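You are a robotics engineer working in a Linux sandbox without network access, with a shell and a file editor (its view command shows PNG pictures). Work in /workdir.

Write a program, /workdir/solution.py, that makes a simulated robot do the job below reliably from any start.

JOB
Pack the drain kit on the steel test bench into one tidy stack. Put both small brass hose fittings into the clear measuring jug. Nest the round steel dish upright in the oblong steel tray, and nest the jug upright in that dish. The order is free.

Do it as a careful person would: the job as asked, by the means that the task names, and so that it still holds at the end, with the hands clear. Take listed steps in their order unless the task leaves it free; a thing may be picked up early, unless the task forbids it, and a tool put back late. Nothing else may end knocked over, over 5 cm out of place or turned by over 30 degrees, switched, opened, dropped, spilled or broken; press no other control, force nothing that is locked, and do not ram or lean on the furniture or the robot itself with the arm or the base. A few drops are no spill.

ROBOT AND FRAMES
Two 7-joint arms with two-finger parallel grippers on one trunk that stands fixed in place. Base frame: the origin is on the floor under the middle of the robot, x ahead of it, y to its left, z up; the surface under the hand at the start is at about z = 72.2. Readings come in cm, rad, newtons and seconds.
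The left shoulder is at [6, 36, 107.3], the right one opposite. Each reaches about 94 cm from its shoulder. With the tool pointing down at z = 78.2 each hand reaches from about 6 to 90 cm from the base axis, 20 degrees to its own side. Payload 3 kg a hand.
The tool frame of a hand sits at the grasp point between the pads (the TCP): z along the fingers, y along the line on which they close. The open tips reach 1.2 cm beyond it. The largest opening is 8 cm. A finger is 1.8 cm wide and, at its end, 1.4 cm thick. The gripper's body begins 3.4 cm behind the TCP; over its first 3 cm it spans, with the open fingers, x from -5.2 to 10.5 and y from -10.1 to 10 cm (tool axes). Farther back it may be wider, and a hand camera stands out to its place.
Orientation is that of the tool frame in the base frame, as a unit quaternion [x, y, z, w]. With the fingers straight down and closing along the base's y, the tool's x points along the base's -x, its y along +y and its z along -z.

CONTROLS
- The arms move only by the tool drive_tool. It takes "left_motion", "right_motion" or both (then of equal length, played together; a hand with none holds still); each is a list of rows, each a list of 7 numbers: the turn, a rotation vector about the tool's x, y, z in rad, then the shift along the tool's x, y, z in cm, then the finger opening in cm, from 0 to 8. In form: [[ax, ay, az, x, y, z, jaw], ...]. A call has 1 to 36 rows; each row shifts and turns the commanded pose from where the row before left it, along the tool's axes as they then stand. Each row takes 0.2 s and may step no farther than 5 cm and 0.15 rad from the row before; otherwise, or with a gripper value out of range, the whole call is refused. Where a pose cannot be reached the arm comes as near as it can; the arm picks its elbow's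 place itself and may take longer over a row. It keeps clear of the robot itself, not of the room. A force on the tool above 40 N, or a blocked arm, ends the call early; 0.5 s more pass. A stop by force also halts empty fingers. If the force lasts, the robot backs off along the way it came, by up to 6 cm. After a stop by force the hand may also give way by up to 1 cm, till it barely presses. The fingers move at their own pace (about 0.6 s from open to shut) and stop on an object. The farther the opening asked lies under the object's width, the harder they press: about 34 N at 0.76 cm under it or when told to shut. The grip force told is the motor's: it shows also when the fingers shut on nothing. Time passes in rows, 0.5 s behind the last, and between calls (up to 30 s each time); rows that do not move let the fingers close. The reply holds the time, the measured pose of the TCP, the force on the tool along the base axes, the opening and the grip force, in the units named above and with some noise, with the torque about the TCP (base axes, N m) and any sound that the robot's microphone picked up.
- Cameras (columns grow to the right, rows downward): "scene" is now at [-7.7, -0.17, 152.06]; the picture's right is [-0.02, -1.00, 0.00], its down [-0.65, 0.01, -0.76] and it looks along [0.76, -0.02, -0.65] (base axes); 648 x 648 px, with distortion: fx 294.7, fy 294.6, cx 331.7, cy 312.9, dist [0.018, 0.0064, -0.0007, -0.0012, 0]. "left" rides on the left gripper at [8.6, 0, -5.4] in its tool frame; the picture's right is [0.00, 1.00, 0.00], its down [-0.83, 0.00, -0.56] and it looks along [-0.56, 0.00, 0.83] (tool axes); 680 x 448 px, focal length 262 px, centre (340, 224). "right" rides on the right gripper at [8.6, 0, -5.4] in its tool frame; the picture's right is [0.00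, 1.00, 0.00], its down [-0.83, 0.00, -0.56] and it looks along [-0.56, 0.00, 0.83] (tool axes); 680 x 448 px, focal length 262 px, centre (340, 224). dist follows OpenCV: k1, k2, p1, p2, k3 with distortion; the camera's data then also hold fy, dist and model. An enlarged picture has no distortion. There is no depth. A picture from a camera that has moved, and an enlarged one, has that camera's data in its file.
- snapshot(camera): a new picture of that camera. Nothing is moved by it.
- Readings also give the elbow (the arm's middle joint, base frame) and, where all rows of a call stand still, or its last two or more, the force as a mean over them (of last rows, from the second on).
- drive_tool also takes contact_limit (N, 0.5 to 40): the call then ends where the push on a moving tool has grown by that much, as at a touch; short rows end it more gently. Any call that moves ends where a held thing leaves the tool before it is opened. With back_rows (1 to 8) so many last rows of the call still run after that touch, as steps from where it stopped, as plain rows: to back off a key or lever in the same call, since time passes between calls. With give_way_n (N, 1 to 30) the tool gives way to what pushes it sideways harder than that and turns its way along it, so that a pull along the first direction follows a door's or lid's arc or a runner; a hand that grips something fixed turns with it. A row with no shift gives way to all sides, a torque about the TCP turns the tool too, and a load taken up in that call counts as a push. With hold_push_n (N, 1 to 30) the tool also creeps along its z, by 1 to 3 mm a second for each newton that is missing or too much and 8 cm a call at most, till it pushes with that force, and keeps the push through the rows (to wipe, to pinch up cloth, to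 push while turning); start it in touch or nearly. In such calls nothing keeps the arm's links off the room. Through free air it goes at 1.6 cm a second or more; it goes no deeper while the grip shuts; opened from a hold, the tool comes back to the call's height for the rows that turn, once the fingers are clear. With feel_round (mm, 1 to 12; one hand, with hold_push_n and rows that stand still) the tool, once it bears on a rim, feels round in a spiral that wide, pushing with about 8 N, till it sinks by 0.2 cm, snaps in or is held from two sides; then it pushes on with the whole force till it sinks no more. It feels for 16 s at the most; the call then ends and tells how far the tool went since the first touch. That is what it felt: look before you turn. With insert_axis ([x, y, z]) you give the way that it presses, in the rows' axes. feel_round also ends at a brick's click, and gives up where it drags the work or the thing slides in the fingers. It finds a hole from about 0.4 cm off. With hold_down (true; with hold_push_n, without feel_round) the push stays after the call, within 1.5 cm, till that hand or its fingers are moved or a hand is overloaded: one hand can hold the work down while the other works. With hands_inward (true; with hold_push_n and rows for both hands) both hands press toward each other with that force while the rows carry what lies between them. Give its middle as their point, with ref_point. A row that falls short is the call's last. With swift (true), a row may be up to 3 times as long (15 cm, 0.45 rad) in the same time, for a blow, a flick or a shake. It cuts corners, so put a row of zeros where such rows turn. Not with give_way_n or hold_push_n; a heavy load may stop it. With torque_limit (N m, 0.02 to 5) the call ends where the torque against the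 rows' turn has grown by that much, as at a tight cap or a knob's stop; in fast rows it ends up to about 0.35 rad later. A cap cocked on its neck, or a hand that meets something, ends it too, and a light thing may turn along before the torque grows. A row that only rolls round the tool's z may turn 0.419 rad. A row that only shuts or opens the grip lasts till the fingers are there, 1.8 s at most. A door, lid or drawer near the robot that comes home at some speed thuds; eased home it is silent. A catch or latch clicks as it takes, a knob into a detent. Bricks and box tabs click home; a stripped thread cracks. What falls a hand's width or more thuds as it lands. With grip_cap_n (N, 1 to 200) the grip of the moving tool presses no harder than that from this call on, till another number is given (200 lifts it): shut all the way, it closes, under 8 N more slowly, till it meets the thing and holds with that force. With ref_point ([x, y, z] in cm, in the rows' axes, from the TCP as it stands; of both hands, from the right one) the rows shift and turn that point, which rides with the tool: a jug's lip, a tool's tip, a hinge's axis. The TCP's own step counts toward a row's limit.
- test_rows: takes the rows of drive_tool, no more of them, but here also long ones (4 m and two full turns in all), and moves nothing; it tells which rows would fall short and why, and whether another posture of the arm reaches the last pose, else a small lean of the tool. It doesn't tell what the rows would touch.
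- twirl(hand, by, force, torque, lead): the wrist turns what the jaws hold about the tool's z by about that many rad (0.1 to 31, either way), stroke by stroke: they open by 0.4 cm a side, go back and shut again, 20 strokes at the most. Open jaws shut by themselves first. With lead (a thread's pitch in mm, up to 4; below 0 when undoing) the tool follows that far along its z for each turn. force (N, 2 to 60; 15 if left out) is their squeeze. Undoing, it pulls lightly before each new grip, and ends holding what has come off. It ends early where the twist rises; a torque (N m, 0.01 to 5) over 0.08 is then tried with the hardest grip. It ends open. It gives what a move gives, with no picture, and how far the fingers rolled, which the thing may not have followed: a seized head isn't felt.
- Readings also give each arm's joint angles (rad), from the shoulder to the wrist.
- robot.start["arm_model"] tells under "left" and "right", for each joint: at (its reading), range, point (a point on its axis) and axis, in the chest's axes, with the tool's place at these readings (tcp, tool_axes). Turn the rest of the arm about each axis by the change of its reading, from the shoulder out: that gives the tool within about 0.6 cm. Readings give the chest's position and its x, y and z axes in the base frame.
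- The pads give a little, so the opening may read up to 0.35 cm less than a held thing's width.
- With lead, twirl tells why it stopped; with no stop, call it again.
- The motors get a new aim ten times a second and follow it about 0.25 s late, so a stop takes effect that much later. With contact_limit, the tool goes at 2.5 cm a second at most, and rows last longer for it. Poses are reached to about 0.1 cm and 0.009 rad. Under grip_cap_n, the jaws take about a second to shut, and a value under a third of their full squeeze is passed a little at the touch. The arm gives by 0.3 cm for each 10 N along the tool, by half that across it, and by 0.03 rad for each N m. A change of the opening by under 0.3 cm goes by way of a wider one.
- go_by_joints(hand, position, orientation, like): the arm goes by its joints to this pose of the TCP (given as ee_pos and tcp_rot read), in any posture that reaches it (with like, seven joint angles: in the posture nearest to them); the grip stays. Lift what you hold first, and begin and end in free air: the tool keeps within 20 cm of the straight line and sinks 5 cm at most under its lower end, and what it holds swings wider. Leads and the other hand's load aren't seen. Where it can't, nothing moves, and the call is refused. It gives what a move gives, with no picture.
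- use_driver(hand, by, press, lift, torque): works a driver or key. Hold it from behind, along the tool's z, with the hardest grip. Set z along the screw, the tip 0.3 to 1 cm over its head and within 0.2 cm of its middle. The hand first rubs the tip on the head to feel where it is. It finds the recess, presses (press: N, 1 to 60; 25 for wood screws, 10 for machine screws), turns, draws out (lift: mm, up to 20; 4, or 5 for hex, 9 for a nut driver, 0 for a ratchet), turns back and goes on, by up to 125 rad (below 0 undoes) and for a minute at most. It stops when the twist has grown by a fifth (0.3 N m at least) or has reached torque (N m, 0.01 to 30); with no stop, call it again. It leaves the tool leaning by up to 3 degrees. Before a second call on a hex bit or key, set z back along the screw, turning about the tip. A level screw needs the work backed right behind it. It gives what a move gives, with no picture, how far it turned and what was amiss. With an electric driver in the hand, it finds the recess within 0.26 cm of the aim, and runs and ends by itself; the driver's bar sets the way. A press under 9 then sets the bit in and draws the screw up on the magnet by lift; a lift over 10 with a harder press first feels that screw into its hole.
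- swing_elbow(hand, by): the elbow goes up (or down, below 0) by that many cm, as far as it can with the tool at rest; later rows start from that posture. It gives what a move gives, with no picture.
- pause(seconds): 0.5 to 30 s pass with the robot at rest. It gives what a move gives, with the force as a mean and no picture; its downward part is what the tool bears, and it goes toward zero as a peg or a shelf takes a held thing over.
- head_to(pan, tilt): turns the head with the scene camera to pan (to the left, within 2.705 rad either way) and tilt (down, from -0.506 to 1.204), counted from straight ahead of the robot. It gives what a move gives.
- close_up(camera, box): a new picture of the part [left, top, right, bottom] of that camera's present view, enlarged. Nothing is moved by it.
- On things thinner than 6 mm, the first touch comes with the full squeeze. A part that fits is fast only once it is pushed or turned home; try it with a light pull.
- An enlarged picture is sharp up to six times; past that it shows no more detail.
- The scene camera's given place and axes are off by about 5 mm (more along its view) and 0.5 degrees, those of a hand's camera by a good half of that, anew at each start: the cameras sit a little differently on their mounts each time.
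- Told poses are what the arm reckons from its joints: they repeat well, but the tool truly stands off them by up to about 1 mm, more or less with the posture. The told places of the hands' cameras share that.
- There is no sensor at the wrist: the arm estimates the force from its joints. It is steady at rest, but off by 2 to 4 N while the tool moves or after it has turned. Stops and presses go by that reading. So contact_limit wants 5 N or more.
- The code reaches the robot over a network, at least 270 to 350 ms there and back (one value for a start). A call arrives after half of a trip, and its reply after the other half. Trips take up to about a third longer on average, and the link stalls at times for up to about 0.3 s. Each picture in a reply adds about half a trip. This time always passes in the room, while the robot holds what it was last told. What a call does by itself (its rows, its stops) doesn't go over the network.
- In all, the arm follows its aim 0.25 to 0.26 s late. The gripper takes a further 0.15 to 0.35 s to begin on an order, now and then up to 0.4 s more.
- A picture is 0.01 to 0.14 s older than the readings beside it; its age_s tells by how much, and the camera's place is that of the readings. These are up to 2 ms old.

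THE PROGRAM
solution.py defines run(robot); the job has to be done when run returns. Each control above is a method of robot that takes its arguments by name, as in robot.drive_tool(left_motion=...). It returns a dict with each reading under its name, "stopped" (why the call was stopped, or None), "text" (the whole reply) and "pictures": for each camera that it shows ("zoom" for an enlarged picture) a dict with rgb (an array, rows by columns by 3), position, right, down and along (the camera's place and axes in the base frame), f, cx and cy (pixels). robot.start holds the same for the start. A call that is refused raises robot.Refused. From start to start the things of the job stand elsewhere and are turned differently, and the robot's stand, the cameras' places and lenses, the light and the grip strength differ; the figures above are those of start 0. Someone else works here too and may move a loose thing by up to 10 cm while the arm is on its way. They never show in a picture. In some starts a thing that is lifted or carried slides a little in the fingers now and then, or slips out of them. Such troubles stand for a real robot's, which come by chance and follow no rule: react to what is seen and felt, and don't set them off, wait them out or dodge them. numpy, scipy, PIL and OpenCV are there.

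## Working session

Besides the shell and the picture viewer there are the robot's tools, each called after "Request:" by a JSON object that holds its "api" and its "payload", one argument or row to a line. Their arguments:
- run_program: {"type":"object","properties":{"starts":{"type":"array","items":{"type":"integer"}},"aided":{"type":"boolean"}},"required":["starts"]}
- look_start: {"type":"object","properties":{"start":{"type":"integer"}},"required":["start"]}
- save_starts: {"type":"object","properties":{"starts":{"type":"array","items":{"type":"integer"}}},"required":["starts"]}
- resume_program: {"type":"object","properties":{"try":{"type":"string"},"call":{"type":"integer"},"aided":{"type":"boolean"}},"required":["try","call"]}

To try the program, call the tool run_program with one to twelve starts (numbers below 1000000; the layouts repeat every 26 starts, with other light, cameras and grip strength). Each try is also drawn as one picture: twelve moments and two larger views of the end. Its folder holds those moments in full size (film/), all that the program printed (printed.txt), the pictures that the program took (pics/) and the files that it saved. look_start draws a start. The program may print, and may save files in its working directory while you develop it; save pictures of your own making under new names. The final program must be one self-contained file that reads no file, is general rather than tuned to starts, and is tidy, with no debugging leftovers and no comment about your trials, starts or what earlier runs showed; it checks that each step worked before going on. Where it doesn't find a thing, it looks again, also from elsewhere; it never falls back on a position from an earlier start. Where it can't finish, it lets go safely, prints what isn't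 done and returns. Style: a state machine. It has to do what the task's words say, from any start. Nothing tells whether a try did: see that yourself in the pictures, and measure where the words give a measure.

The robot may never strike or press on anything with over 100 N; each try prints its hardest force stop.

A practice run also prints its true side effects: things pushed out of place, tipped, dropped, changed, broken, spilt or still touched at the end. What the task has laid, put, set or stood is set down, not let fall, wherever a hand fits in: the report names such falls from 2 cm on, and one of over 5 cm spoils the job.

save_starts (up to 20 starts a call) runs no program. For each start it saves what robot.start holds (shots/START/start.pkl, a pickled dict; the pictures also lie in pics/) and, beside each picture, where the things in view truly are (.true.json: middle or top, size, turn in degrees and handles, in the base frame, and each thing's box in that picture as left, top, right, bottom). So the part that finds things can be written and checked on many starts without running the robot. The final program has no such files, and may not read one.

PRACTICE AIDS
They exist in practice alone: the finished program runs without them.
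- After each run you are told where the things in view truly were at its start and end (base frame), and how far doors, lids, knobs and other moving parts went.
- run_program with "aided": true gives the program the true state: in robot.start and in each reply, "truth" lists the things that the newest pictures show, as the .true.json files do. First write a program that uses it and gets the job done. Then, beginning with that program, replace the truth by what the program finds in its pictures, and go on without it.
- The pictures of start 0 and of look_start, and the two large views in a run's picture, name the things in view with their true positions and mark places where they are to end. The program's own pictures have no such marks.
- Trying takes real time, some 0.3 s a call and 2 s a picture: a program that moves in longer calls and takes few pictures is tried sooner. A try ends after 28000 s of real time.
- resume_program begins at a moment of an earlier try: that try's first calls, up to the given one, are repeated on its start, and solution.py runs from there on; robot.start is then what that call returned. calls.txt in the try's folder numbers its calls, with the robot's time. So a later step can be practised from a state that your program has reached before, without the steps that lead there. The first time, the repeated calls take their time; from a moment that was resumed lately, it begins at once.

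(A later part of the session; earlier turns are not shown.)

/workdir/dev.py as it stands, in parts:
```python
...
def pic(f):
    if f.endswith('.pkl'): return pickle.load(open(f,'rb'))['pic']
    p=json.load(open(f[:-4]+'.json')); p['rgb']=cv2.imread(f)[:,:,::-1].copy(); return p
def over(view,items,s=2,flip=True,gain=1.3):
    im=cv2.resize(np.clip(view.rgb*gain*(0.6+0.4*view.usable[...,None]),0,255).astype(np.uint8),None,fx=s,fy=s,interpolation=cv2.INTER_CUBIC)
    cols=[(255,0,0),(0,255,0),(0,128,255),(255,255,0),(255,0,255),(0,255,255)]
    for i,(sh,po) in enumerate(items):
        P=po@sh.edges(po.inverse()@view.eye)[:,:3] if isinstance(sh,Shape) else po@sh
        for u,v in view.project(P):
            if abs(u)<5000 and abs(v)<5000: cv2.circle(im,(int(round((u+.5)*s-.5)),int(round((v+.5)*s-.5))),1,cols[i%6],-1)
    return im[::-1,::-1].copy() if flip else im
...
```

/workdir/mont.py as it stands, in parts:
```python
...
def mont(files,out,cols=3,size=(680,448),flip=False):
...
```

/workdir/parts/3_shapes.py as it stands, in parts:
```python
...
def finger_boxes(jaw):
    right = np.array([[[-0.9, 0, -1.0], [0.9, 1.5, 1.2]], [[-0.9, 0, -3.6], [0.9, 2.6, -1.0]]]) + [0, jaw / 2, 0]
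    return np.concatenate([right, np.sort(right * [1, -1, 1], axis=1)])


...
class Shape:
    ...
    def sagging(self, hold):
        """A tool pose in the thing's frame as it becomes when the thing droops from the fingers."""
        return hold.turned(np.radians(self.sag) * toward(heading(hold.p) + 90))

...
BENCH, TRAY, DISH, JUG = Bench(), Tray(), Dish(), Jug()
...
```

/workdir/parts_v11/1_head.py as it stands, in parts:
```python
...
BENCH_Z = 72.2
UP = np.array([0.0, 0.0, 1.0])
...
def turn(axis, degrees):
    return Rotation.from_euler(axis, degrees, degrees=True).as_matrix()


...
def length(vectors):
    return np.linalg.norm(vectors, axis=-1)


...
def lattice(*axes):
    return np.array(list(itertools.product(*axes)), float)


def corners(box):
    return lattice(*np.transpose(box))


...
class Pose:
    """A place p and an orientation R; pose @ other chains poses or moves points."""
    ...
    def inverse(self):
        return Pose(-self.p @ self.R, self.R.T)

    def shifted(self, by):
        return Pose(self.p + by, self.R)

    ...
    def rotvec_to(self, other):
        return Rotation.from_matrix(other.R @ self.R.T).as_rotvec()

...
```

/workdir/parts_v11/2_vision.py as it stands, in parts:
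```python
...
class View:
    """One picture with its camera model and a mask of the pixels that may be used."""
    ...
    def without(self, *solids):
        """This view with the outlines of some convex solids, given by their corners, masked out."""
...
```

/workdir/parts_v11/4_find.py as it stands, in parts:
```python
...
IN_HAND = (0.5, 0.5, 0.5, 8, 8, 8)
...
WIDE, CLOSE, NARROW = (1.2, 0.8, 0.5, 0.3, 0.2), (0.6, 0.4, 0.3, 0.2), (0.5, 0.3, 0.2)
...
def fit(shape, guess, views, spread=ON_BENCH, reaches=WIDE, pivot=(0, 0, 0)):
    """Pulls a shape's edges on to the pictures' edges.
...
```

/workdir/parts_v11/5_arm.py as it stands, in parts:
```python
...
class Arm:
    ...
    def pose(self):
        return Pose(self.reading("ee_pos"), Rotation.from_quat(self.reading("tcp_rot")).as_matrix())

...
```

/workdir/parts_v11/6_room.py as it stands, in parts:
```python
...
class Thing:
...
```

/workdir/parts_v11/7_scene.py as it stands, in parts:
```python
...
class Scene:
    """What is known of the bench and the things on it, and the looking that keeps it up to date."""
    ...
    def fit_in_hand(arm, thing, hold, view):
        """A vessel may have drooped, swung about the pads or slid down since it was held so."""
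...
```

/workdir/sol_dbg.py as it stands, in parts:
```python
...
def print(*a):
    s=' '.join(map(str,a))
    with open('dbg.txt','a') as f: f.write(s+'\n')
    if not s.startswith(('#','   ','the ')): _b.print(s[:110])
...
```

```bash
cd /workdir && cat parts/1_head.py | sed -n 1,134p; cat parts/6_room.py; cat mont.py; cat mkprobe.py; cat debug.py
```

```text
"""Pack the drain kit: both brass fittings into the jug, the dish into the tray, the jug into the dish.

Lengths are in cm and angles in degrees unless a name says otherwise; places are in the base frame.
"""
import contextlib
import copy
import heapq
import itertools
from dataclasses import dataclass, replace

import cv2
import numpy as np
from scipy import fft, ndimage
from scipy.spatial import KDTree
from scipy.spatial.transform import Rotation

BENCH_Z = 72.2
UP = np.array([0.0, 0.0, 1.0])
NO_POINTS = np.empty((0, 3))


class Mishap(Exception):
    """A step did not go as planned."""


# ---------------------------------------------------------------- geometry

def turn(axis, degrees):
    return Rotation.from_euler(axis, degrees, degrees=True).as_matrix()


def heading(vector):
    return np.degrees(np.arctan2(vector[1], vector[0]))


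def toward(degrees):
    return turn("z", degrees)[:, 0]


def wrap(degrees):
    return (degrees + 180) % 360 - 180


def length(vectors):
    return np.linalg.norm(vectors, axis=-1)


def ring(radius, z, count=72):
    angles = np.linspace(0, 2 * np.pi, count, endpoint=False)
    return np.stack([radius * np.cos(angles), radius * np.sin(angles), z + 0 * angles], axis=1)


def polyline(corners, spacing):
    """Evenly spaced points along the straight pieces between corners."""
    corners = np.asarray(corners, float)
    run = np.concatenate([[0], np.cumsum(length(np.diff(corners, axis=0)))])
    at = np.linspace(0, run[-1], max(2, int(run[-1] / spacing) + 1))
    return np.stack([np.interp(at, run, column) for column in corners.T], axis=1)


def lattice(*axes):
    return np.array(list(itertools.product(*axes)), float)


def corners(box):
    return lattice(*np.transpose(box))


def filled(box, spacing):
    return lattice(*(np.linspace(low, high, int(np.ceil((high - low) / spacing)) + 1) for low, high in zip(*box)))


class Pose:
    """A place p and an orientation R; pose @ other chains poses or moves points."""

    def __init__(self, p=(0, 0, 0), R=np.eye(3)):
        self.p, self.R = np.array(p, float), np.array(R, float)

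    def __matmul__(self, other):
        if isinstance(other, Pose):
            return Pose(self.p + self.R @ other.p, self.R @ other.R)
        return self.p + np.asarray(other, float) @ self.R.T

    def inverse(self):
        return Pose(-self.p @ self.R, self.R.T)

    def shifted(self, by):
        return Pose(self.p + by, self.R)

    def turned(self, rotvec):
        return Pose(self.p, Rotation.from_rotvec(rotvec).as_matrix() @ self.R)

    def backed(self, distance):
        """The pose drawn back along its own z."""
        return self.shifted(-distance * self.R[:, 2])

    def rotvec_to(self, other):
        return Rotation.from_matrix(other.R @ self.R.T).as_rotvec()

    def blend(self, other, share):
        return self.turned(share * self.rotvec_to(other)).shifted(share * (other.p - self.p))

    def levelled(self):
        axis = np.cross(self.R[:, 2], UP)
        return self.turned(axis * np.radians(self.tilt) / max(length(axis), 1e-9))

    @property
    def yaw(self):
        return heading(self.levelled().R[:, 0])

    @property
    def height(self):
        return self.p[2] - BENCH_Z

    @property
    def tilt(self):
        return np.degrees(np.arccos(np.clip(self.R[2, 2], -1, 1)))


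def apart(one, other):
    return length((one.p - other.p)[:2])


def spun(degrees):
    return Pose(R=turn("z", degrees))


def standing(xy, yaw=0.0, height=0.0):
    return Pose([xy[0], xy[1], BENCH_Z + height], turn("z", yaw))


def pointing(yaw, pitch=0.0, roll=0.0):
    """Tool axes: fingers down, camera behind them as seen along yaw; pitch leans the tips ahead, roll to the left."""
    return turn("z", yaw) @ turn("y", -pitch) @ turn("x", roll) @ np.diag([-1.0, 1.0, -1.0])


# ---------------------------------------------------------------- planning

@dataclass(eq=False)
class Thing:
    name: str
    shape: Shape
    pose: Pose = None

    @property
    def skin(self):
        return self.pose @ self.shape.skin

    @property
    def seat(self):
        return Pose(self.pose @ [0, 0, self.shape.seat], turn("z", self.pose.yaw))


@dataclass
class Plan(Grip):
    """A grip with the arm that makes it, the pose from which it goes in, and the joint angles there."""
    arm: Arm
    hover: Pose
    angles: np.ndarray

    @property
    def sweep(self):
        """Places that the tool and the forearm pass on the way in."""
        forearm = self.arm.chain.forearm(self.angles[None])[0]
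        return [self.tool, *map(Pose, forearm), *map(Pose, forearm + self.tool.p - self.hover.p)]


def hand_clearance(grip, points):
    """The least distance from some points to all the space that the hand takes on its way in along its z."""
    boxes = hand_boxes(grip.jaw)
    boxes[:, 0, 2] -= 25
    local = grip.tool.inverse() @ points
    local = local[(np.abs(local[:, :2]) < 13).all(axis=1) & (local[:, 2] < 4)]
    outside = np.maximum(boxes[:, None, 0] - local, local - boxes[:, None, 1])
    return length(np.maximum(outside, 0)).min(initial=2.5)


class Room:
    """The space over the bench, for a hand that has to go right up to some things and to keep away from the others."""
    MARGIN, HEADROOM, ROUND_SHOULDER = 3, 2.0, 35.0
    LOW, CELLS = np.array([-40, -160]), (220, 320)
    HAND = np.vstack([filled(box, 2.5) for box in hand_boxes(6.0)])

    def __init__(self, bench, arms, clutter, near=(), others=(), unsure=()):
        """Routes give the unsure things a wide berth: they may have been moved since they were seen."""
        self.bench = bench
        self.robot = {arm: KDTree(np.vstack([arm.column, other.column, other.parked]))
                      for arm, other in itertools.permutations(arms)}
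        self.near = np.vstack([NO_POINTS, *(thing.skin for thing in near)])
        tall = clutter[:, 2] > BENCH_Z + 3.5
        solid = np.vstack([bench @ BENCH.skin, clutter[~tall], *(thing.skin for thing in others)])
        self.vague = clutter[tall]
        self.firm = np.vstack([solid, bench @ BENCH.walls])
        self.tree, self.ground = KDTree(self.firm), KDTree(np.vstack([self.firm, self.vague])[:, :2])
        berths = [Pose(thing.pose.p) @ ring(radius, thing.shape.height)
                  for thing in unsure for radius in np.arange(2, thing.shape.reach + 8, 3)]
        points = np.vstack([solid, self.vague, self.near, *berths])
        tops = np.full(self.CELLS, BENCH_Z + 1)
        np.maximum.at(tops, self.cell(points), points[:, 2])
        span = np.arange(-self.MARGIN, self.MARGIN + 1)
        self.tops = ndimage.grey_dilation(tops, footprint=np.hypot(span, span[:, None]) <= self.MARGIN)

    def cell(self, points):
        return tuple(np.clip(np.round(points[:, :2] - self.LOW).astype(int), 0, np.subtract(self.CELLS, 1)).T)

    def inward(self, points):
        """How far points lie from the bench's front edge, or from its end if that is nearer."""
        x, y, _ = (self.bench.inverse() @ points).T
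        return np.minimum(x, BENCH.half_width - abs(y))

    def lift_needed(self, points):
        return max(0.0, (self.tops[self.cell(points)] + self.HEADROOM - points[:, 2]).max())

    def drawn_back(self, tool, at_least):
        """The tool drawn back along its z until no part of the hand is under or close beside anything."""
        return next((pose for pose in map(tool.backed, range(at_least, 30))
                     if self.lift_needed(pose @ self.HAND) < self.HEADROOM), tool.backed(30))

    def hover(self, tool):
        """Where the hand looks at the work before it goes in; a hand that lies low has less room behind it."""
        return self.drawn_back(tool, 14 if tool.tilt > 140 else 8)

    def crowding(self, grip, load):
        gap = hand_clearance(grip, self.firm)
        if len(load):
            gap = min(gap, self.tree.query(grip.tool @ load)[0].min() - 0.5)
        if gap < 0.35 or lowest_point(grip.tool, grip.jaw) < BENCH_Z + 0.3 or hand_clearance(grip, self.near) < 0.25:
            return np.inf
        return 2 * (2.5 - gap) ** 2 + 25 * max(0, 1.3 - gap) ** 2 + max(0, 2 - hand_clearance(grip, self.vague)) ** 2

    def cheapest(self, arm, grips, load=NO_POINTS, bound=np.inf):
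        """The least awkward of some grips that the arm can make; load holds points in the tool frame."""
        grips = sorted((grip for grip in grips if length(grip.tool.p - arm.chain.shoulder) < 96),
                       key=lambda grip: grip.cost)
        best = None
        for first in range(0, len(grips), 72):
            batch = [replace(grip, cost=grip.cost + self.crowding(grip, load))
                     for grip in grips[first:first + 72] if grip.cost < bound]
            batch = [grip for grip in batch if grip.cost < bound]
            if not batch:
                continue
            hovers = [self.hover(grip.tool) for grip in batch]
            down, strain_down = arm.chain.postures([grip.tool for grip in batch])
            up, strain_up = arm.chain.solve(hovers, down)
            forearm_gap = self.tree.query(np.hstack([arm.chain.forearm(down), arm.chain.forearm(up)]))[0].min(axis=1)
            robot_gap = self.robot[arm].query([hover @ self.HAND[::7] for hover in hovers])[0].min(axis=1)
            costs = ([grip.cost for grip in batch] + np.maximum(strain_down, strain_up)
                     + (np.maximum(0, 12 - forearm_gap) / 2) ** 2 + (np.maximum(0, 17 - robot_gap) / 2.5) ** 2)
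            costs[(forearm_gap < 8) | (robot_gap < 11) | (np.abs(up - down).max(axis=1) > 1.3)] = np.inf
            k = costs.argmin()
            if costs[k] < bound:
                best, bound = Plan(batch[k].tool, batch[k].jaw, costs[k], arm, hovers[k], up[k]), costs[k]
        return best

    def slides(self, grip, load):
        """The short ways that the hand can take with its load just over the bench, each with a cost; easiest first."""
        tightest, least = min(40, max(6, self.crowding(grip, load)) + 4), min(4, self.inward(grip.tool.p)) - 0.3
        queue, seen = [(0.0, (0, 0), [grip.tool])], {(0, 0)}
        while queue:
            cost, (x, y), way = heapq.heappop(queue)
            yield cost, way
            for cell in set(itertools.product((x - 1, x, x + 1), (y - 1, y, y + 1))) - seen:
                seen.add(cell)
                tool = grip.tool.shifted(self.bench.R @ [1.4 * cell[0], 1.4 * cell[1], min(1.0, 0.5 * len(way))])
                crowding, inward = self.crowding(replace(grip, tool=tool), load), self.inward(tool.p)
                if crowding < tightest and inward > least and len(way) < 19:
                    toll = 0.04 + 0.01 * crowding + 0.1 * np.exp(-inward / 4)
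                    heapq.heappush(queue, (cost + toll * apart(tool, way[-1]), cell, [*way, tool]))

    def fall_risk(self, places):
        """Of a load on a way: it grows with the height, near the edge, and over other things."""
        danger = 2 * np.exp(-self.inward(places) / 4) + (self.ground.query(places[:, :2])[0] < 2)
        return (danger * (places[:, 2] - BENCH_Z) / 18)[1:] @ length(np.diff(places, axis=0))

    def routes(self, arm, goal, angles, pace, load=NO_POINTS, upright=None):
        """Clear ways to a place straight above the goal, the lowest and safest first.

        The joints end near the given angles. In the tool frame, load holds points and upright a pose that stays level.
        """
        start, now, body = arm.pose, arm.angles, np.vstack([self.HAND, load])
        angles = arm.chain.solve([goal], angles[None])[0][0]
        shares = np.linspace(0, 1, 3 + int(max(length(goal.p - start.p), 20 * np.abs(angles - now).max()) / pace))
        postures = now + np.outer(shares, angles - now)
        _, _, tips, frames = arm.chain.forward(postures)
        wrists = (arm.chain.forearm(postures)[:, 4:, None] + ring(3, -5, 4)).reshape(len(shares), -1, 3) - tips[:, None]
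        frames = [Pose(R=R) for R in frames]
        if upright:
            frames = [(frame @ upright).levelled() @ upright.inverse() for frame in frames]
        spans = np.minimum(np.linspace(apart(start, arm.base), apart(goal, arm.base), len(shares)), self.ROUND_SHOULDER)
        routes = []
        for bulge in lattice((0, -8, 4, 8, 13, 18), (0, -10, 10), [0]) @ self.bench.R.T:
            places = np.linspace(start.p, goal.p, len(shares)) + np.outer(np.sin(np.pi * shares), bulge)
            outward = (places - arm.base.p) * [1, 1, 0]
            places += outward * np.maximum(0, spans / length(outward) - 1)[:, None]
            poses = [start, *(Pose(place, frame.R) for place, frame in zip(places[1:-1], frames[1:-1])), goal]
            z = ndimage.maximum_filter1d([pose.p[2] + self.lift_needed(np.vstack([pose @ body, pose.p + wrist]))
                                          for pose, wrist in zip(poses, wrists)], 3)
            z = np.minimum(np.maximum.accumulate(z), np.maximum.accumulate(z[::-1])[::-1])
            poses = [pose.shifted((level - pose.p[2]) * UP) for pose, level in zip(poses, z)]
            depth = (self.bench.inverse() @ places)[:, 0]
            if depth.max() < max(depth[0], depth[-1], 30) + 1:
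                risk = self.fall_risk(np.array([pose @ load.mean(axis=0) for pose in poses])) if len(load) else 0
                routes.append((z.max() + 0.5 * length(bulge) + risk, poses))
        return [poses for _, poses in sorted(routes, key=lambda entry: entry[0])]

    def route(self, arm, goal, angles, onward=(), **details):
        """The first of these ways along which the arm gets to the goal and to some onward poses."""
        for poses in self.routes(arm, goal, angles, **details):
            if arm.can_follow(poses, [goal, *onward]):
                return poses
        raise Mishap(f"the {arm.side} arm finds no way there")

    def free_spots(self, radius):
        """Places on the bench with room around them for a thing of that radius."""
        spots = self.bench @ lattice(np.arange(max(6, radius), 35, 2.5),
                                     np.arange(-40, BENCH.half_width - 10, 2.5), [0])
        return spots[self.ground.query(spots[:, :2])[0] > radius + 2.5]
import sys,cv2,numpy as np
def mont(files,out,cols=3,size=(680,448),flip=False):
    ims=[]
    for f in files:
        im=cv2.imread(f) if isinstance(f,str) else f[:,:,::-1].copy()
        if flip: im=im[::-1,::-1].copy()
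        s=min(size[0]/im.shape[1],size[1]/im.shape[0])
        im=cv2.resize(im,None,fx=s,fy=s,interpolation=cv2.INTER_AREA if s<1 else cv2.INTER_CUBIC)
        c=np.zeros((size[1],size[0],3),np.uint8); c[:im.shape[0],:im.shape[1]]=im[:size[1],:size[0]]
        if isinstance(f,str): cv2.putText(c,f.split('/')[-1],(5,18),0,0.6,(0,255,255),1)
        ims.append(c)
    while len(ims)%cols: ims.append(np.zeros_like(ims[0]))
    cv2.imwrite(out,np.vstack([np.hstack(ims[i:i+cols]) for i in range(0,len(ims),cols)]))
if __name__=='__main__':
    mont(sys.argv[3:],sys.argv[1],int(sys.argv[2]))
import pickle, numpy as np, json, sys
def build(body, base=None):
    import glob
    s=pickle.load(open('/workdir/shots/17/start.pkl','rb'))
    am=json.loads(json.dumps(s['arm_model'],default=lambda o:np.asarray(o).tolist()))
    src=open(base).read() if base else ''.join(open(f).read() for f in sorted(glob.glob('/workdir/parts/[0-9]*.py')))
    src+=f'''
np.set_printoptions(precision=2,suppress=True,linewidth=200)
def _job(robot):
    pics={{c: robot.snapshot(camera=c)["pictures"][c] for c in ("scene","left","right")}}
    r=robot.pause(seconds=0.5)
    robot.start={{"arm_model": {am!r}, **robot.start, **r, "pictures": pics}}
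    Arm.find_mount_error=lambda self: Pose()
    return Job(robot)
'''+body
    open('/workdir/solution.py','w').write(src)


# ======== debug only
import time as _time, pickle as _pickle
import builtins as _b
def print(*a):
    s=' '.join(map(str,a))
    with open('dbg.txt','a') as f: f.write(s+'\n')
    if not s.startswith(('#','   ','the ')): _b.print(s[:110])
np.set_printoptions(precision=2,suppress=True,linewidth=200)
_T={}; _H=set(); _F=[]; _N=[0]; _LOG=[]
def _fmt(p): return f"{p.p} y{p.yaw:.0f} t{p.tilt:.1f}"
def _true(name):
    t=_T.get({'tray':'drip tray','dish':'steel parts dish','jug':'jug'}.get(name,name))
    if not t: return None
    if name=='tray': return np.array(t['top'])-[0,0,0.4],t['yaw'],0
    if name=='dish': return np.array(t['centre'])-[0,0,2.1],t['yaw'],t['tilt']
    return np.array(t['top'])-[0,0,0.4],t['yaw'],_T.get('measuring jug',{}).get('tilt')
def _err(thing,pose=None):
    pose=pose or thing.pose
    if thing.name=='fitting':
        c=[_T[k] for k in _T if k.startswith('brass')]
        if not c: return ''
        t=min(c,key=lambda t:length(np.array(t['centre'])[:2]-pose.p[:2]))
        return f"{t['name'][11:]} err {pose.p[:2]-t['centre'][:2]} dyaw {(pose.yaw-t['yaw'])%60-30:.0f} tilt {t['tilt']}"
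    t=_true(thing.name)
    if t is None: return ''
    p=pose@[0,0,2.1]-[0,0,2.1] if thing.name=='dish' else pose.p
    return f"err {p-t[0]} truetilt {t[2]}"+(f" dyaw {wrap(pose.yaw-t[1]):.1f}" if thing.name!='dish' else '')
_call=Link.call
def _c(self,control,**a):
    _N[0]+=1
    r=_call(self,control,**a)
    for t in r.get('truth') or []:
        o=_T.get(t['name'])
        if o and 'centre' in t and length(np.subtract(o['centre'],t['centre']))>1.0 and t['name'] not in _H: print(f"   #{_N[0]} MOVED {t['name']} {o['centre']} -> {t['centre']} tilt {t.get('tilt')}")
        _T[t['name']]=t
    if control=='swing_elbow': print(f"   #{_N[0]} elbow {a['hand']} {r[a['hand']+'_joint angles']}")
    for l in r.get('text','').split('\n'):
        if 'leant' in l: print(f"#{_N[0]} TEXT {l[:200]}"); _b.print('TEXT',_N[0],l[:100])
    if 'left_elbow' in r and (r['left_elbow'][1]>52 or abs(r['left_joint angles'][2])>1.2 or abs(r['right_joint angles'][2])>1.2): print(f"   #{_N[0]} TWIST {r['left_elbow']} {r['left_joint angles'][2]} {r['right_joint angles'][2]}")
    for k,v in r.items():
        if ('short' in k or 'out of reach' in k) and control!='swing_elbow': print(f"   #{_N[0]} {control}: {k} {str(v)[:130]}")
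    if r.get('pictures'):
        _LOG.append((_N[0],control,a,{k:v for k,v in self.readings.items() if k not in('pictures','text','arm_model')},{k:{kk:vv for kk,vv in p.items() if kk!='rgb'} for k,p in r['pictures'].items()}))
        _pickle.dump(_LOG,open('log.pkl','wb')); _pickle.dump(_F,open('fits.pkl','wb'))
    return r
Link.call=_c
def _wrap(cls,name,after):
    f=getattr(cls,name)
    def g(self,*a,**k):
        r=f(self,*a,**k); after(self,r,*a,**k); return r
    g.__name__=name; setattr(cls,name,g)
_fit=fit; _last=[]
def fit(*a,**k):
    m=_fit(*a,**k); _F.append((_N[0],type(a[0]).__name__,a[1].p,a[1].R,a[3:],k,m.pose.p,m.pose.R,m.share,m.seen)); _last.append((a[0],m)); del _last[:-40]; return m
def _best(shape,n): 
    m=max([m for s,m in _last[-n:] if s is shape or (isinstance(s,Fitting) and isinstance(shape,Fitting))],key=lambda m:m.score,default=Match(None,0,0)); return f"sh {m.share:.2f} seen {m.seen:.2f}"
_wrap(Scene,'confirm',lambda s,r,arm,th,afresh=False: print(f"   #{_N[0]} confirm {th.name} {r} {_best(th.shape,1 if on_bench(th.pose) else 2 if th.shape is JUG else 16)} {_fmt(th.pose)} {_err(th)}"))
_wrap(Scene,'look_in_hand',lambda s,r,arm,th,hold: print(f"   #{_N[0]} in hand {th.name} {_best(th.shape,25)} {_fmt(th.pose)} {_err(th)} gap {arm.gap}"))
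_wrap(Scene,'confirm_fitting',lambda s,r,arm,th: print(f"   #{_N[0]} fitting{'' if r else ' NOT'} {'U' if th.shape is UNION else 'N'} {_best(th.shape,4)} {th.pose.p[:2]} {_err(th)}"))
_wrap(Scene,'settle_bench',lambda s,r,g,v: print(f"   #{_N[0]} bench {_best(BENCH,5)} {_fmt(s.bench)}"))
def _into(s,r,arm):
    o=''
    if _true('jug') and 'brass hose union' in _T and 'brass hose nipple' in _T: o='true '+str([((np.array(_T['brass hose '+k]['centre'])-_true('jug')[0])@turn('z',s.jug.pose.yaw))[:2] for k in('union','nipple')])
    print(f"   #{_N[0]} in jug {r} area {_A[0]:.1f} mid {s.brass_middle[:2]} {o}")
_wrap(Scene,'look_into_jug',_into)
_A=[0]; _dg=np.digitize
def _d(x,b,*a,**k): _A[0]=x; return _dg(x,b,*a,**k)
np.digitize=_d
_wrap(Scene,'survey',lambda s,r: print(f"   fittings {[(f.pose.p[:2],_err(f)) for f in s.loose_fittings]} doubtful {len(s.doubtful)} clutter {len(s.clutter)}"))
def _perch(s,r,arm,hold):
    d,t=Match(s.dish.pose,max(m.share for _,m in _last[-26:-1]),1),_last[-1][1]; rel=t.pose.inverse()@(d.pose@[0,0,2.1]); o=''
    if _true('tray') and _true('dish'):
        tt,dd=_true('tray'),_true('dish'); o=f"true {(dd[0]+[0,0,2.1]-tt[0])@turn('z',t.pose.yaw)} tilt {dd[2]}"
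    print(f"   #{_N[0]} perch sh {d.share:.2f}/{t.share:.2f} seen {t.seen:.2f} rel {rel} tilt {d.pose.tilt:.1f} {o} cam {(t.pose.inverse()@(arm.pose@[8.6,0,-5.4]))} trayh {t.pose.height:.2f}")
_wrap(Scene,'perch_for',_perch)
_td=Arm.touch_down
def _t(self,*a):
    F=[]; d=self.drive
    def dd(rows,**k): d(rows,**k); F.append(round(float(self.reading('mean force')[2]),1))
    self.drive=dd
    try: r=_td(self,*a)
    finally: del self.drive
    print(f"   touch {r} {F}"); return r
Arm.touch_down=_t
def _state(name):
    f=getattr(Job,name)
    def g(self):
        t=_time.process_time(); p=self.plan; o=''
        if p and name in('approach','grasp','carry','drop_in','perch','set_down'):
            o=f"{p.arm.side} cost {p.cost:.1f} {p.tool.p} lean {180-p.tool.tilt:.0f} yaw {heading(-p.tool.R[:,0]):.0f} jaw {p.jaw:.1f} j5 {p.angles[4]:.1f}"
        elif p: o=f"gap {p.arm.gap} F {p.arm.reading('contact_force')} at {p.arm.pose.p}"
        if name in('lift','slide_out'): _H.clear(); _H.update({'fitting':['brass hose union','brass hose nipple'],'jug':['brass hose union','brass hose nipple','measuring jug'],'dish':['steel parts dish'],'tray':['steel drip tray']}[self.thing.name])
        if name in('choose','recover'): _H.clear()
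        if name=='wind_up': _pickle.dump(_F,open('fits.pkl','wb'))
        if name=='first_look':
            _pickle.dump({k:v for k,v in self.link.readings.items() if k!='pictures'},open('start.pkl','wb')); o=str([a.mount_error.p for a in self.arms])
        print(f"#{_N[0]} t{self.link.readings['t']:.0f} {name} {o}")
        return f(self)
    g.__name__=name; setattr(Job,name,g)
for _n in 'first_look seek_bench survey choose count approach close_in grasp slide_out lift carry drop_in perch set_down release recover wind_up'.split():
    if hasattr(Job,_n): _state(_n)
```

```bash
cd /workdir && R=runs/065_start161/pics; python mont.py v/a.png 3 $R/187_zoom.png $R/190_zoom.png $R/191_zoom.png $R/194_zoom.png $R/195_zoom.png $R/202_zoom.png $R/203_zoom.png $R/214_left.png $R/216_zoom.png; cat $R/202_zoom.json; sed -n 160,182p runs/065_start161/calls.txt | cut -c1-200; head -5 runs/065_start161/calls.txt
```

```text
{"position": [73.79, 22.6, 86.3], "right": [-0.0113, -0.9334, 0.3589], "down": [-0.7626, 0.2401, 0.6006], "along": [-0.6468, -0.2669, -0.7144], "f": 266.4, "cx": 333.8, "cy": 228.1, "age_s": 0.034}160 401.7 s drive_tool
161 402.0 s close_up
162 403.1 s close_up
163 403.8 s test_rows
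164 408.9 s drive_tool
165 410.9 s swing_elbow
166 414.9 s drive_tool
167 416.7 s swing_elbow
168 417.1 s close_up
169 418.2 s close_up
170 418.9 s test_rows
171 423.3 s drive_tool
172 424.3 s drive_tool
173 425.6 s drive_tool
174 427.0 s drive_tool
175 427.4 s test_rows
176 433.8 s drive_tool
177 435.8 s go_by_joints
178 439.2 s go_by_joints
179 439.5 s snapshot
180 440.0 s snapshot
181 441.9 s close_up
182 443.7 s close_up
1 3.4 s go_by_joints
2 6.5 s go_by_joints
3 8.8 s go_by_joints
4 12.1 s go_by_joints
5 12.4 s snapshot
```

View /workdir/v/a.png

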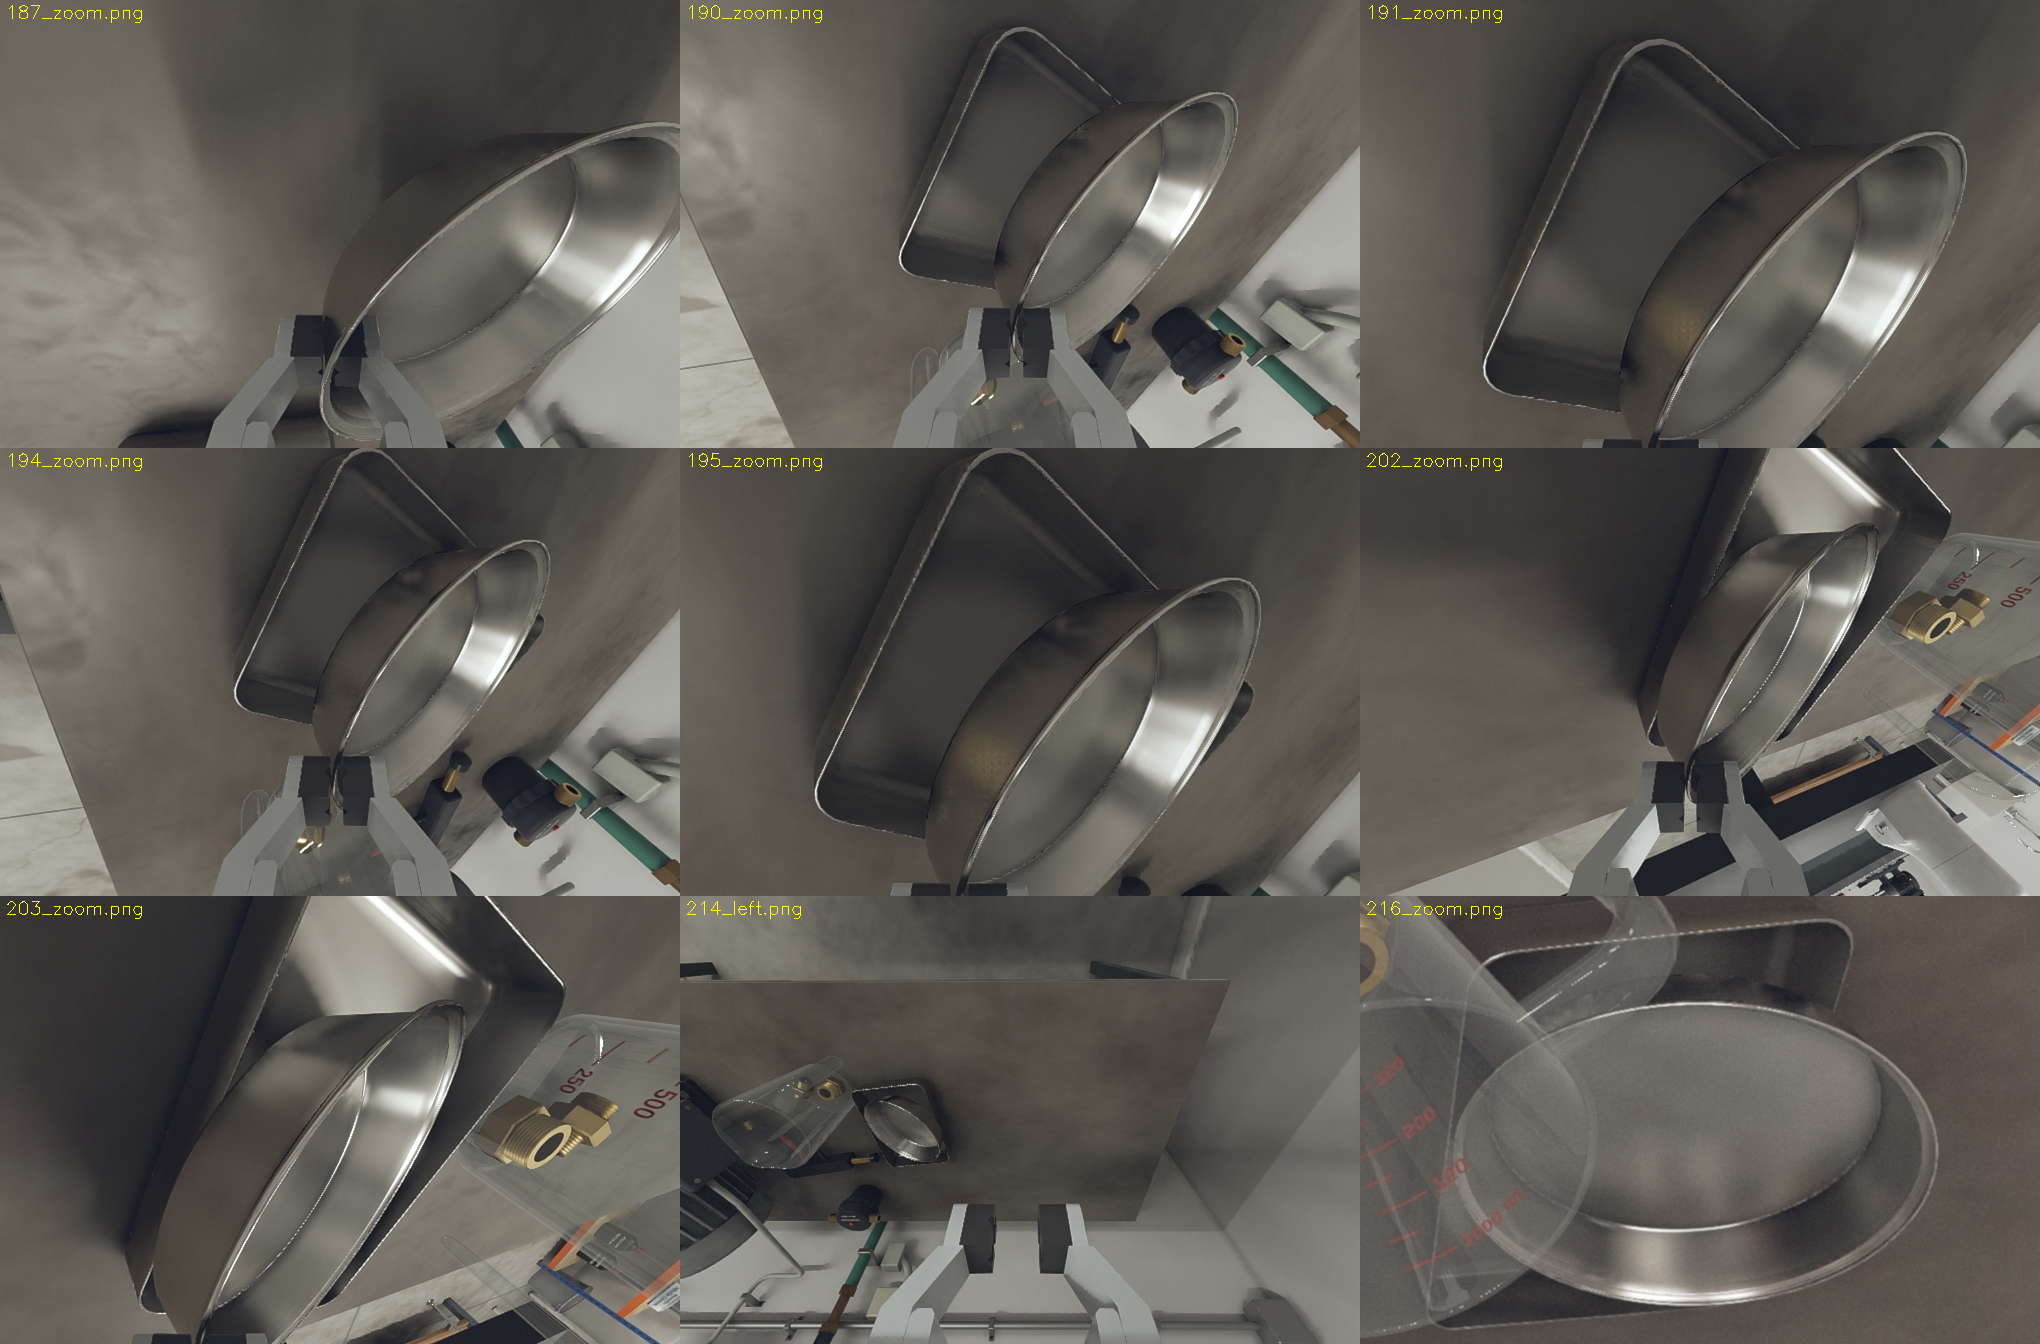

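```bash
cd /workdir && cat > t87.py <<'E'
from dev import *
R='/workdir/runs/065_start161/pics/'
CAM=np.array([[0,1,0],[-0.83,0,-0.56],[-0.56,0,0.83]]); CAM=CAM/length(CAM)[:,None]
def tool_of(p):
    A=np.array([p['right'],p['down'],p['along']]); Rm=A.T@CAM
    u,_,vt=np.linalg.svd(Rm); Rm=u@vt
    return Pose(np.array(p['position'])-Rm@[8.6,0,-5.4],Rm)
class A: pass
def get(f):
    p=pic(f); t=tool_of(p); v=View(p).without(*[t@corners(b) for b in finger_boxes(0.2)])
    a=A(); a.pose=t; return v,a
if __name__=='__main__':
  ims=[]; hold=None
  for n in ('187','190','194','202'):
    v,a=get(R+n+'_zoom.png')
    if hold is None:
        best=None
        for g in DISH.grips:
            h=DISH.sagging(g.tool)
            m=fit(DISH,a.pose@h.inverse(),[v],IN_HAND,CLOSE,h.p)
            if best is None or m.share>best[0].share: best=m,h
        hold=best[1]; print('hold',hold.p,hold.tilt)
        h0=hold
    th=Thing('dish',DISH)
    try:
        Scene.fit_in_hand(a,th,hold,v); own=th.pose
    except Mishap as e: print(e); own=a.pose@hold.inverse()
    sh=fit(DISH,own,[v],IN_HAND,(0.2,),hold.p).share
    ch=lattice(range(-40,41,5),range(-30,31,6),(0,0.8,1.6))
    ms=[(fit(DISH,a.pose@(hh:=h0.shifted(s*UP)@Pose(R=turn('xy',(d,w)))).inverse(),[v],IN_HAND,CLOSE,hh.p),d,w,s) for d,w,s in ch]
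    m,d,w,s=max(ms,key=lambda e:e[0].share)
    f=m.pose.inverse()@a.pose
    print(n,'tool',a.pose.p,'lean',180-a.pose.tilt,'| own',own.p,own.tilt,sh,'| wide',m.pose.p,m.pose.tilt,m.share,(d,w,s),'found',f.p,'rot in tool',np.degrees(h0.rotvec_to(f)@h0.R),'low',(m.pose@DISH.skin)[:,2].min()-BENCH_Z, 'own low',(own@DISH.skin)[:,2].min()-BENCH_Z)
    ims.append(over(v,[(DISH,own),(DISH,m.pose)],flip=False))
    hold=own.inverse()@a.pose
  mont(ims,'v/a.png',2,(900,600))
E
python t87.py
```

```text
hold [6.9 0.  3.1] 159.49999999999997
187 tool [74.55 39.1  79.23] lean 12.374478802661457 | own [80.78 38.8  75.74] 6.9917982401174035 0.7625896052931078 | wide [80.78 38.8  75.74] 7.000504220938661 0.7686210700272232 (np.float64(5.0), np.float64(6.0), np.float64(0.0)) found [6.62 0.   2.7 ] rot in tool [ 1.14 -0.18 -2.34] low 3.054267526444022 own low 3.054210631210026
190 tool [58.95 12.71 82.62] lean 19.724571330208306 | own [65.85 14.49 80.32] 3.7872265026117415 0.3301686289973761 | wide [64.56 14.24 76.15] 17.399542311849817 0.7887970325258102 (np.float64(-15.0), np.float64(-6.0), np.float64(1.6)) found [ 7.45 -0.08  4.5 ] rot in tool [-16.09  -4.7   -3.01] low 2.7581139070611016 own low 7.860273320762033
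194 tool [58.35 11.54 82.36] lean 19.141661072180852 | own [64.89 14.91 80.16] 5.849716091616806 0.3703430832606456 | wide [63.75 13.16 75.69] 19.398787700346745 0.7646511923317362 (np.float64(-20.0), np.float64(6.0), np.float64(0.8)) found [7.47 0.02 4.51] rot in tool [-17.43  -3.97  -3.72] low 2.1718664155759626 own low 7.548034285283961
202 tool [64.65 21.11 82.13] lean 21.84441574216379 | own [66.15 14.21 80.26] 9.572699643843402 0.44291024686837144 | wide [64.67 15.99 74.67] 24.45872314214298 0.66157845123242 (np.float64(-25.0), np.float64(-12.0), np.float64(1.6)) found [ 7.72 -0.05  4.71] rot in tool [-24.86  -8.7   -2.48] low 0.6447210773216057 own low 7.395847996306827
```

View /workdir/v/a.png

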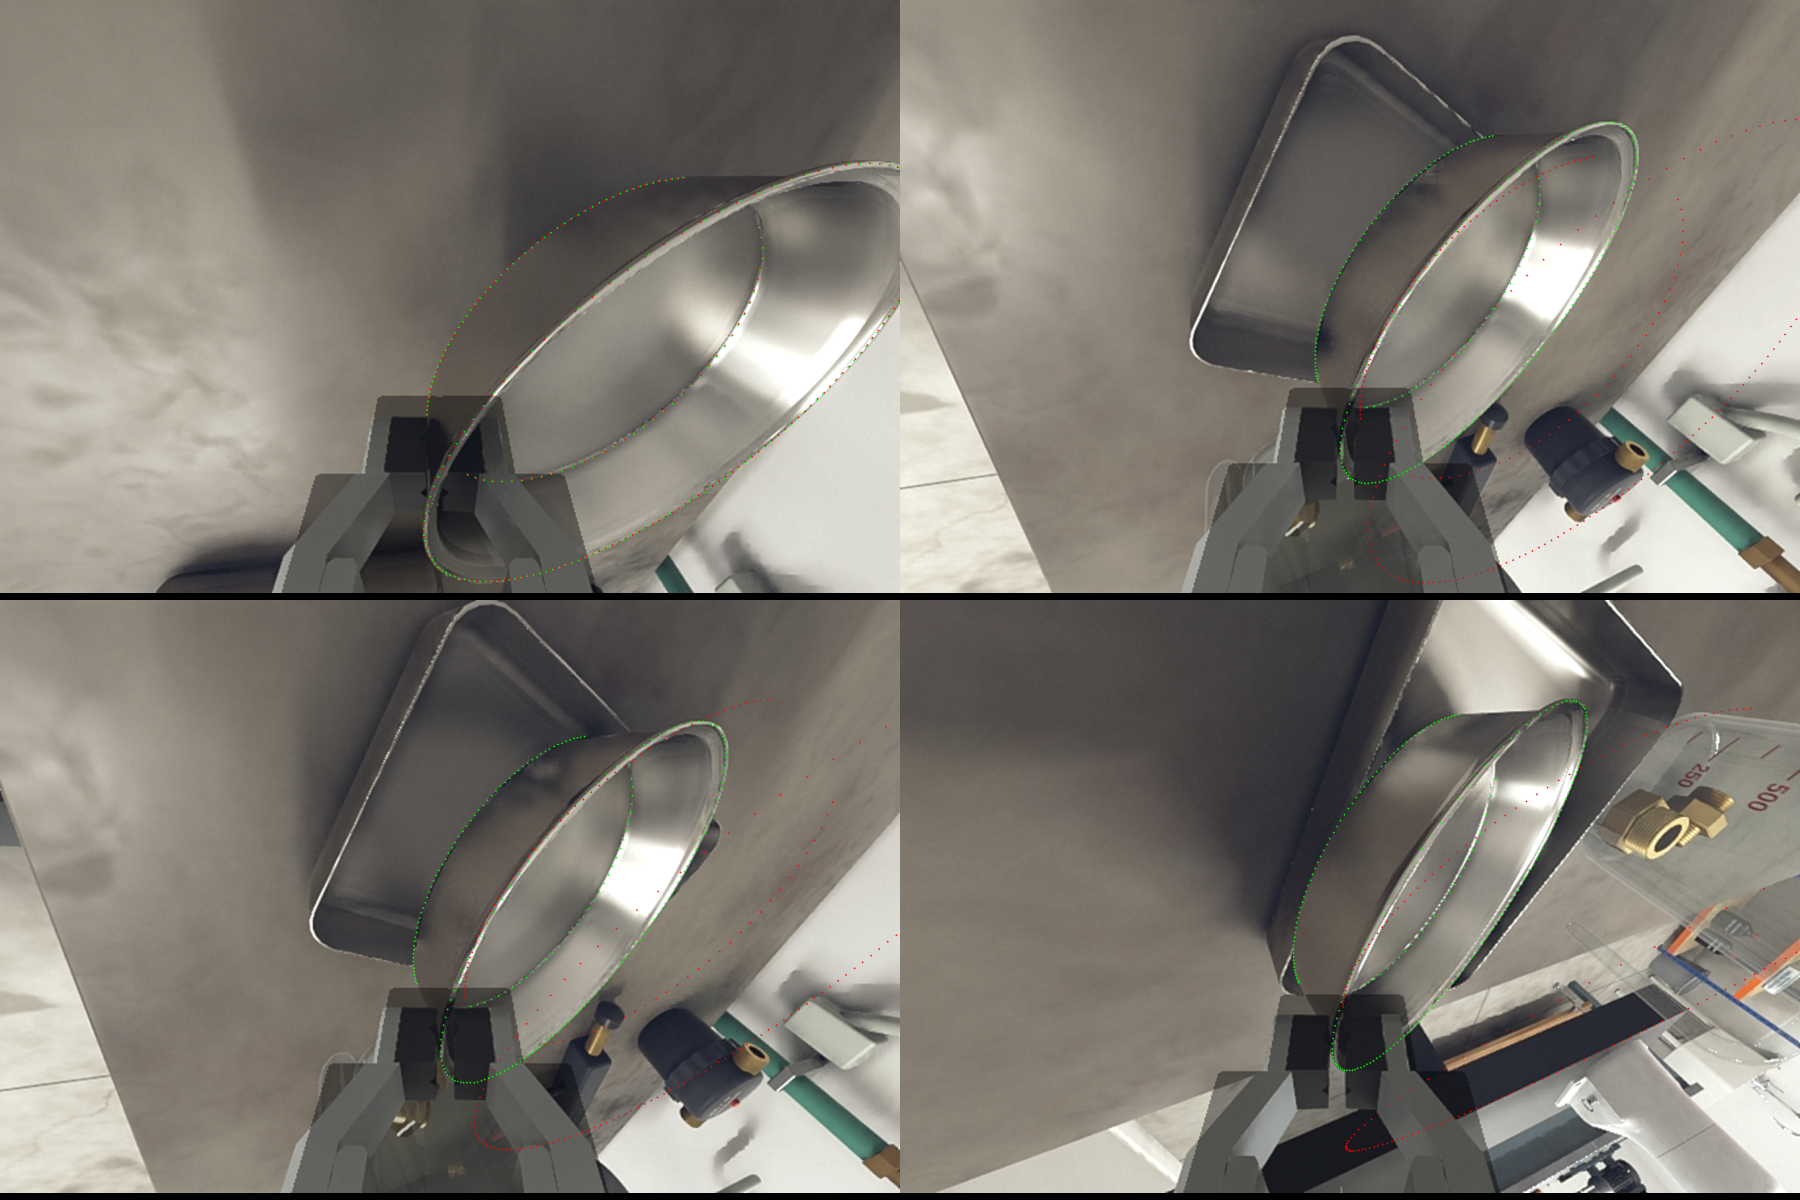

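```bash
cd /workdir && cat edit.py; ls -d runs/*/log.pkl | wc -l; grep -c "in hand" runs/*/dbg.txt | awk -F: '$2>0' | tr '\n' ' ' | cut -c1-3000; nproc; grep -l "fit_in_hand" t*.py e*.py
```

```text
def sub(f,a,b):
    f='/workdir/parts/'+f if not f.endswith('debug.py') else f
    s=open(f).read(); assert s.count(a)==1,(f,a,s.count(a)); open(f,'w').write(s.replace(a,b))
def between(f,a,b,new):
    """replace from the start of a up to (not including) b"""
    f='/workdir/parts/'+f if not f.endswith('debug.py') else f
    s=open(f).read(); assert s.count(a)==1,(f,a,s.count(a)); i=s.index(a); j=s.index(b,i+1) if b else len(s)
    open(f,'w').write(s[:i]+new+s[j:])
115
runs/028_start10/dbg.txt:4 runs/028_start11/dbg.txt:5 runs/028_start2/dbg.txt:3 runs/028_start23/dbg.txt:4 runs/028_start24/dbg.txt:7 runs/028_start3/dbg.txt:7 runs/028_start5/dbg.txt:5 runs/028_start6/dbg.txt:4 runs/028_start8/dbg.txt:4 runs/028_start9/dbg.txt:7 runs/029_start2/dbg.txt:12 runs/029_start24/dbg.txt:12 runs/030_start12/dbg.txt:4 runs/030_start13/dbg.txt:15 runs/030_start14/dbg.txt:4 runs/030_start15/dbg.txt:4 runs/030_start17/dbg.txt:4 runs/030_start18/dbg.txt:4 runs/030_start19/dbg.txt:4 runs/030_start20/dbg.txt:4 runs/030_start21/dbg.txt:4 runs/030_start22/dbg.txt:4 runs/030_start25/dbg.txt:4 runs/031_start13/dbg.txt:4 runs/031_start26/dbg.txt:6 runs/031_start27/dbg.txt:6 runs/031_start28/dbg.txt:4 runs/031_start29/dbg.txt:5 runs/031_start30/dbg.txt:6 runs/031_start31/dbg.txt:4 runs/031_start32/dbg.txt:4 runs/031_start33/dbg.txt:5 runs/031_start34/dbg.txt:4 runs/031_start35/dbg.txt:5 runs/031_start36/dbg.txt:10 runs/034_start26/dbg.txt:4 runs/034_start27/dbg.txt:6 runs/034_start29/dbg.txt:4 runs/034_start32/dbg.txt:4 runs/034_start37/dbg.txt:5 runs/034_start38/dbg.txt:4 runs/034_start39/dbg.txt:19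 runs/034_start40/dbg.txt:4 runs/034_start41/dbg.txt:4 runs/034_start42/dbg.txt:20 runs/034_start43/dbg.txt:4 runs/034_start44/dbg.txt:4 runs/035_start26/dbg.txt:2 runs/035_start29/dbg.txt:5 runs/035_start32/dbg.txt:4 runs/035_start36/dbg.txt:7 runs/035_start39/dbg.txt:4 runs/035_start42/dbg.txt:4 runs/035_start45/dbg.txt:2 runs/035_start46/dbg.txt:4 runs/035_start47/dbg.txt:5 runs/035_start48/dbg.txt:4 runs/035_start49/dbg.txt:4 runs/035_start50/dbg.txt:5 runs/039_start52/dbg.txt:4 runs/039_start54/dbg.txt:4 runs/039_start55/dbg.txt:4 runs/039_start56/dbg.txt:6 runs/039_start57/dbg.txt:6 runs/039_start59/dbg.txt:4 runs/039_start62/dbg.txt:4 runs/039_start66/dbg.txt:4 runs/039_start68/dbg.txt:4 runs/039_start72/dbg.txt:4 runs/039_start75/dbg.txt:4 runs/039_start76/dbg.txt:5 runs/040_start53/dbg.txt:6 runs/040_start58/dbg.txt:6 runs/040_start60/dbg.txt:4 runs/040_start61/dbg.txt:4 runs/040_start63/dbg.txt:6 runs/040_start64/dbg.txt:4 runs/040_start65/dbg.txt:6 runs/040_start67/dbg.txt:10 runs/040_start69/dbg.txt:5 runs/040_start81/dbg.txt:6 runs/040_start92/dbg.txt:4 runs/040_start94/dbg.txt:5 runs/041_start70/dbg.txt:4 runs/041_start71/dbg.txt:4 runs/043_start106/dbg.txt:4 runs/043_start108/dbg.txt:6 runs/043_start109/dbg.txt:7 runs/050_start105/dbg.txt:6 runs/050_start107/dbg.txt:6 runs/050_start110/dbg.txt:6 runs/050_start111/dbg.txt:4 runs/050_start112/dbg.txt:4 runs/050_start63/dbg.txt:10 runs/050_start65/dbg.txt:5 runs/050_start67/dbg.txt:4 runs/064_start10/dbg.txt:4 runs/064_start11/dbg.txt:15 runs/064_start19/dbg.txt:4 runs/064_start8/dbg.txt:4 
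2
t87.py
```

```bash
cd /workdir && ls runs/065_start160/pics | grep png | tail -32 | tr '\n' ' '; tail -60 runs/065_start160/calls.txt | tr '\n' ';'
```

```text
193_zoom.png 195_right.png 196_zoom.png 204_zoom.png 208_right.png 216_zoom.png 218_zoom.png 223_zoom.png 226_zoom.png 227_zoom.png 230_zoom.png 231_zoom.png 233_left.png 239_zoom.png 243_zoom.png 244_left.png 246_zoom.png 251_zoom.png 254_zoom.png 255_zoom.png 270_zoom.png 271_zoom.png 278_left.png 279_right.png 280_zoom.png 282_zoom.png 283_zoom.png 288_left.png 289_right.png 290_zoom.png 291_zoom.png 292_zoom.png 194 473.6 s close_up;195 476.1 s drive_tool;196 476.4 s snapshot;197 479.2 s drive_tool;198 480.3 s drive_tool;199 482.0 s drive_tool;200 484.8 s drive_tool;201 485.2 s close_up;202 489.8 s test_rows;203 496.1 s drive_tool;204 497.4 s swing_elbow;205 497.8 s close_up;206 498.5 s snapshot;207 504.9 s drive_tool;208 505.3 s close_up;209 509.6 s drive_tool;210 511.1 s drive_tool;211 513.0 s drive_tool;212 513.3 s close_up;213 514.6 s test_rows;214 519.6 s drive_tool;215 520.0 s close_up;216 521.0 s close_up;217 524.5 s drive_tool;218 526.2 s drive_tool;219 527.8 s drive_tool;220 529.6 s drive_tool;221 531.3 s drive_tool;222 532.9 s drive_tool;223 534.6 s drive_tool;224 536.2 s drive_tool;225 537.8 s drive_tool;226 539.5 s drive_tool;227 541.1 s drive_tool;228 542.5 s drive_tool;229 545.4 s drive_tool;230 545.7 s close_up;231 546.9 s close_up;232 549.1 s test_rows;233 553.6 s drive_tool;234 555.2 s swing_elbow;235 557.5 s drive_tool;236 561.0 s go_by_joints;237 564.4 s go_by_joints;238 564.7 s snapshot;239 565.3 s snapshot;240 568.2 s close_up;241 570.4 s close_up;242 571.9 s close_up;243 578.2 s go_by_joints;244 581.8 s go_by_joints;245 584.8 s go_by_joints;246 588.0 s go_by_joints;247 588.3 s snapshot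;248 588.9 s snapshot;249 591.9 s close_up;250 594.7 s close_up;251 596.6 s close_up;252 601.0 s go_by_joints;253 604.2 s go_by_joints;
```

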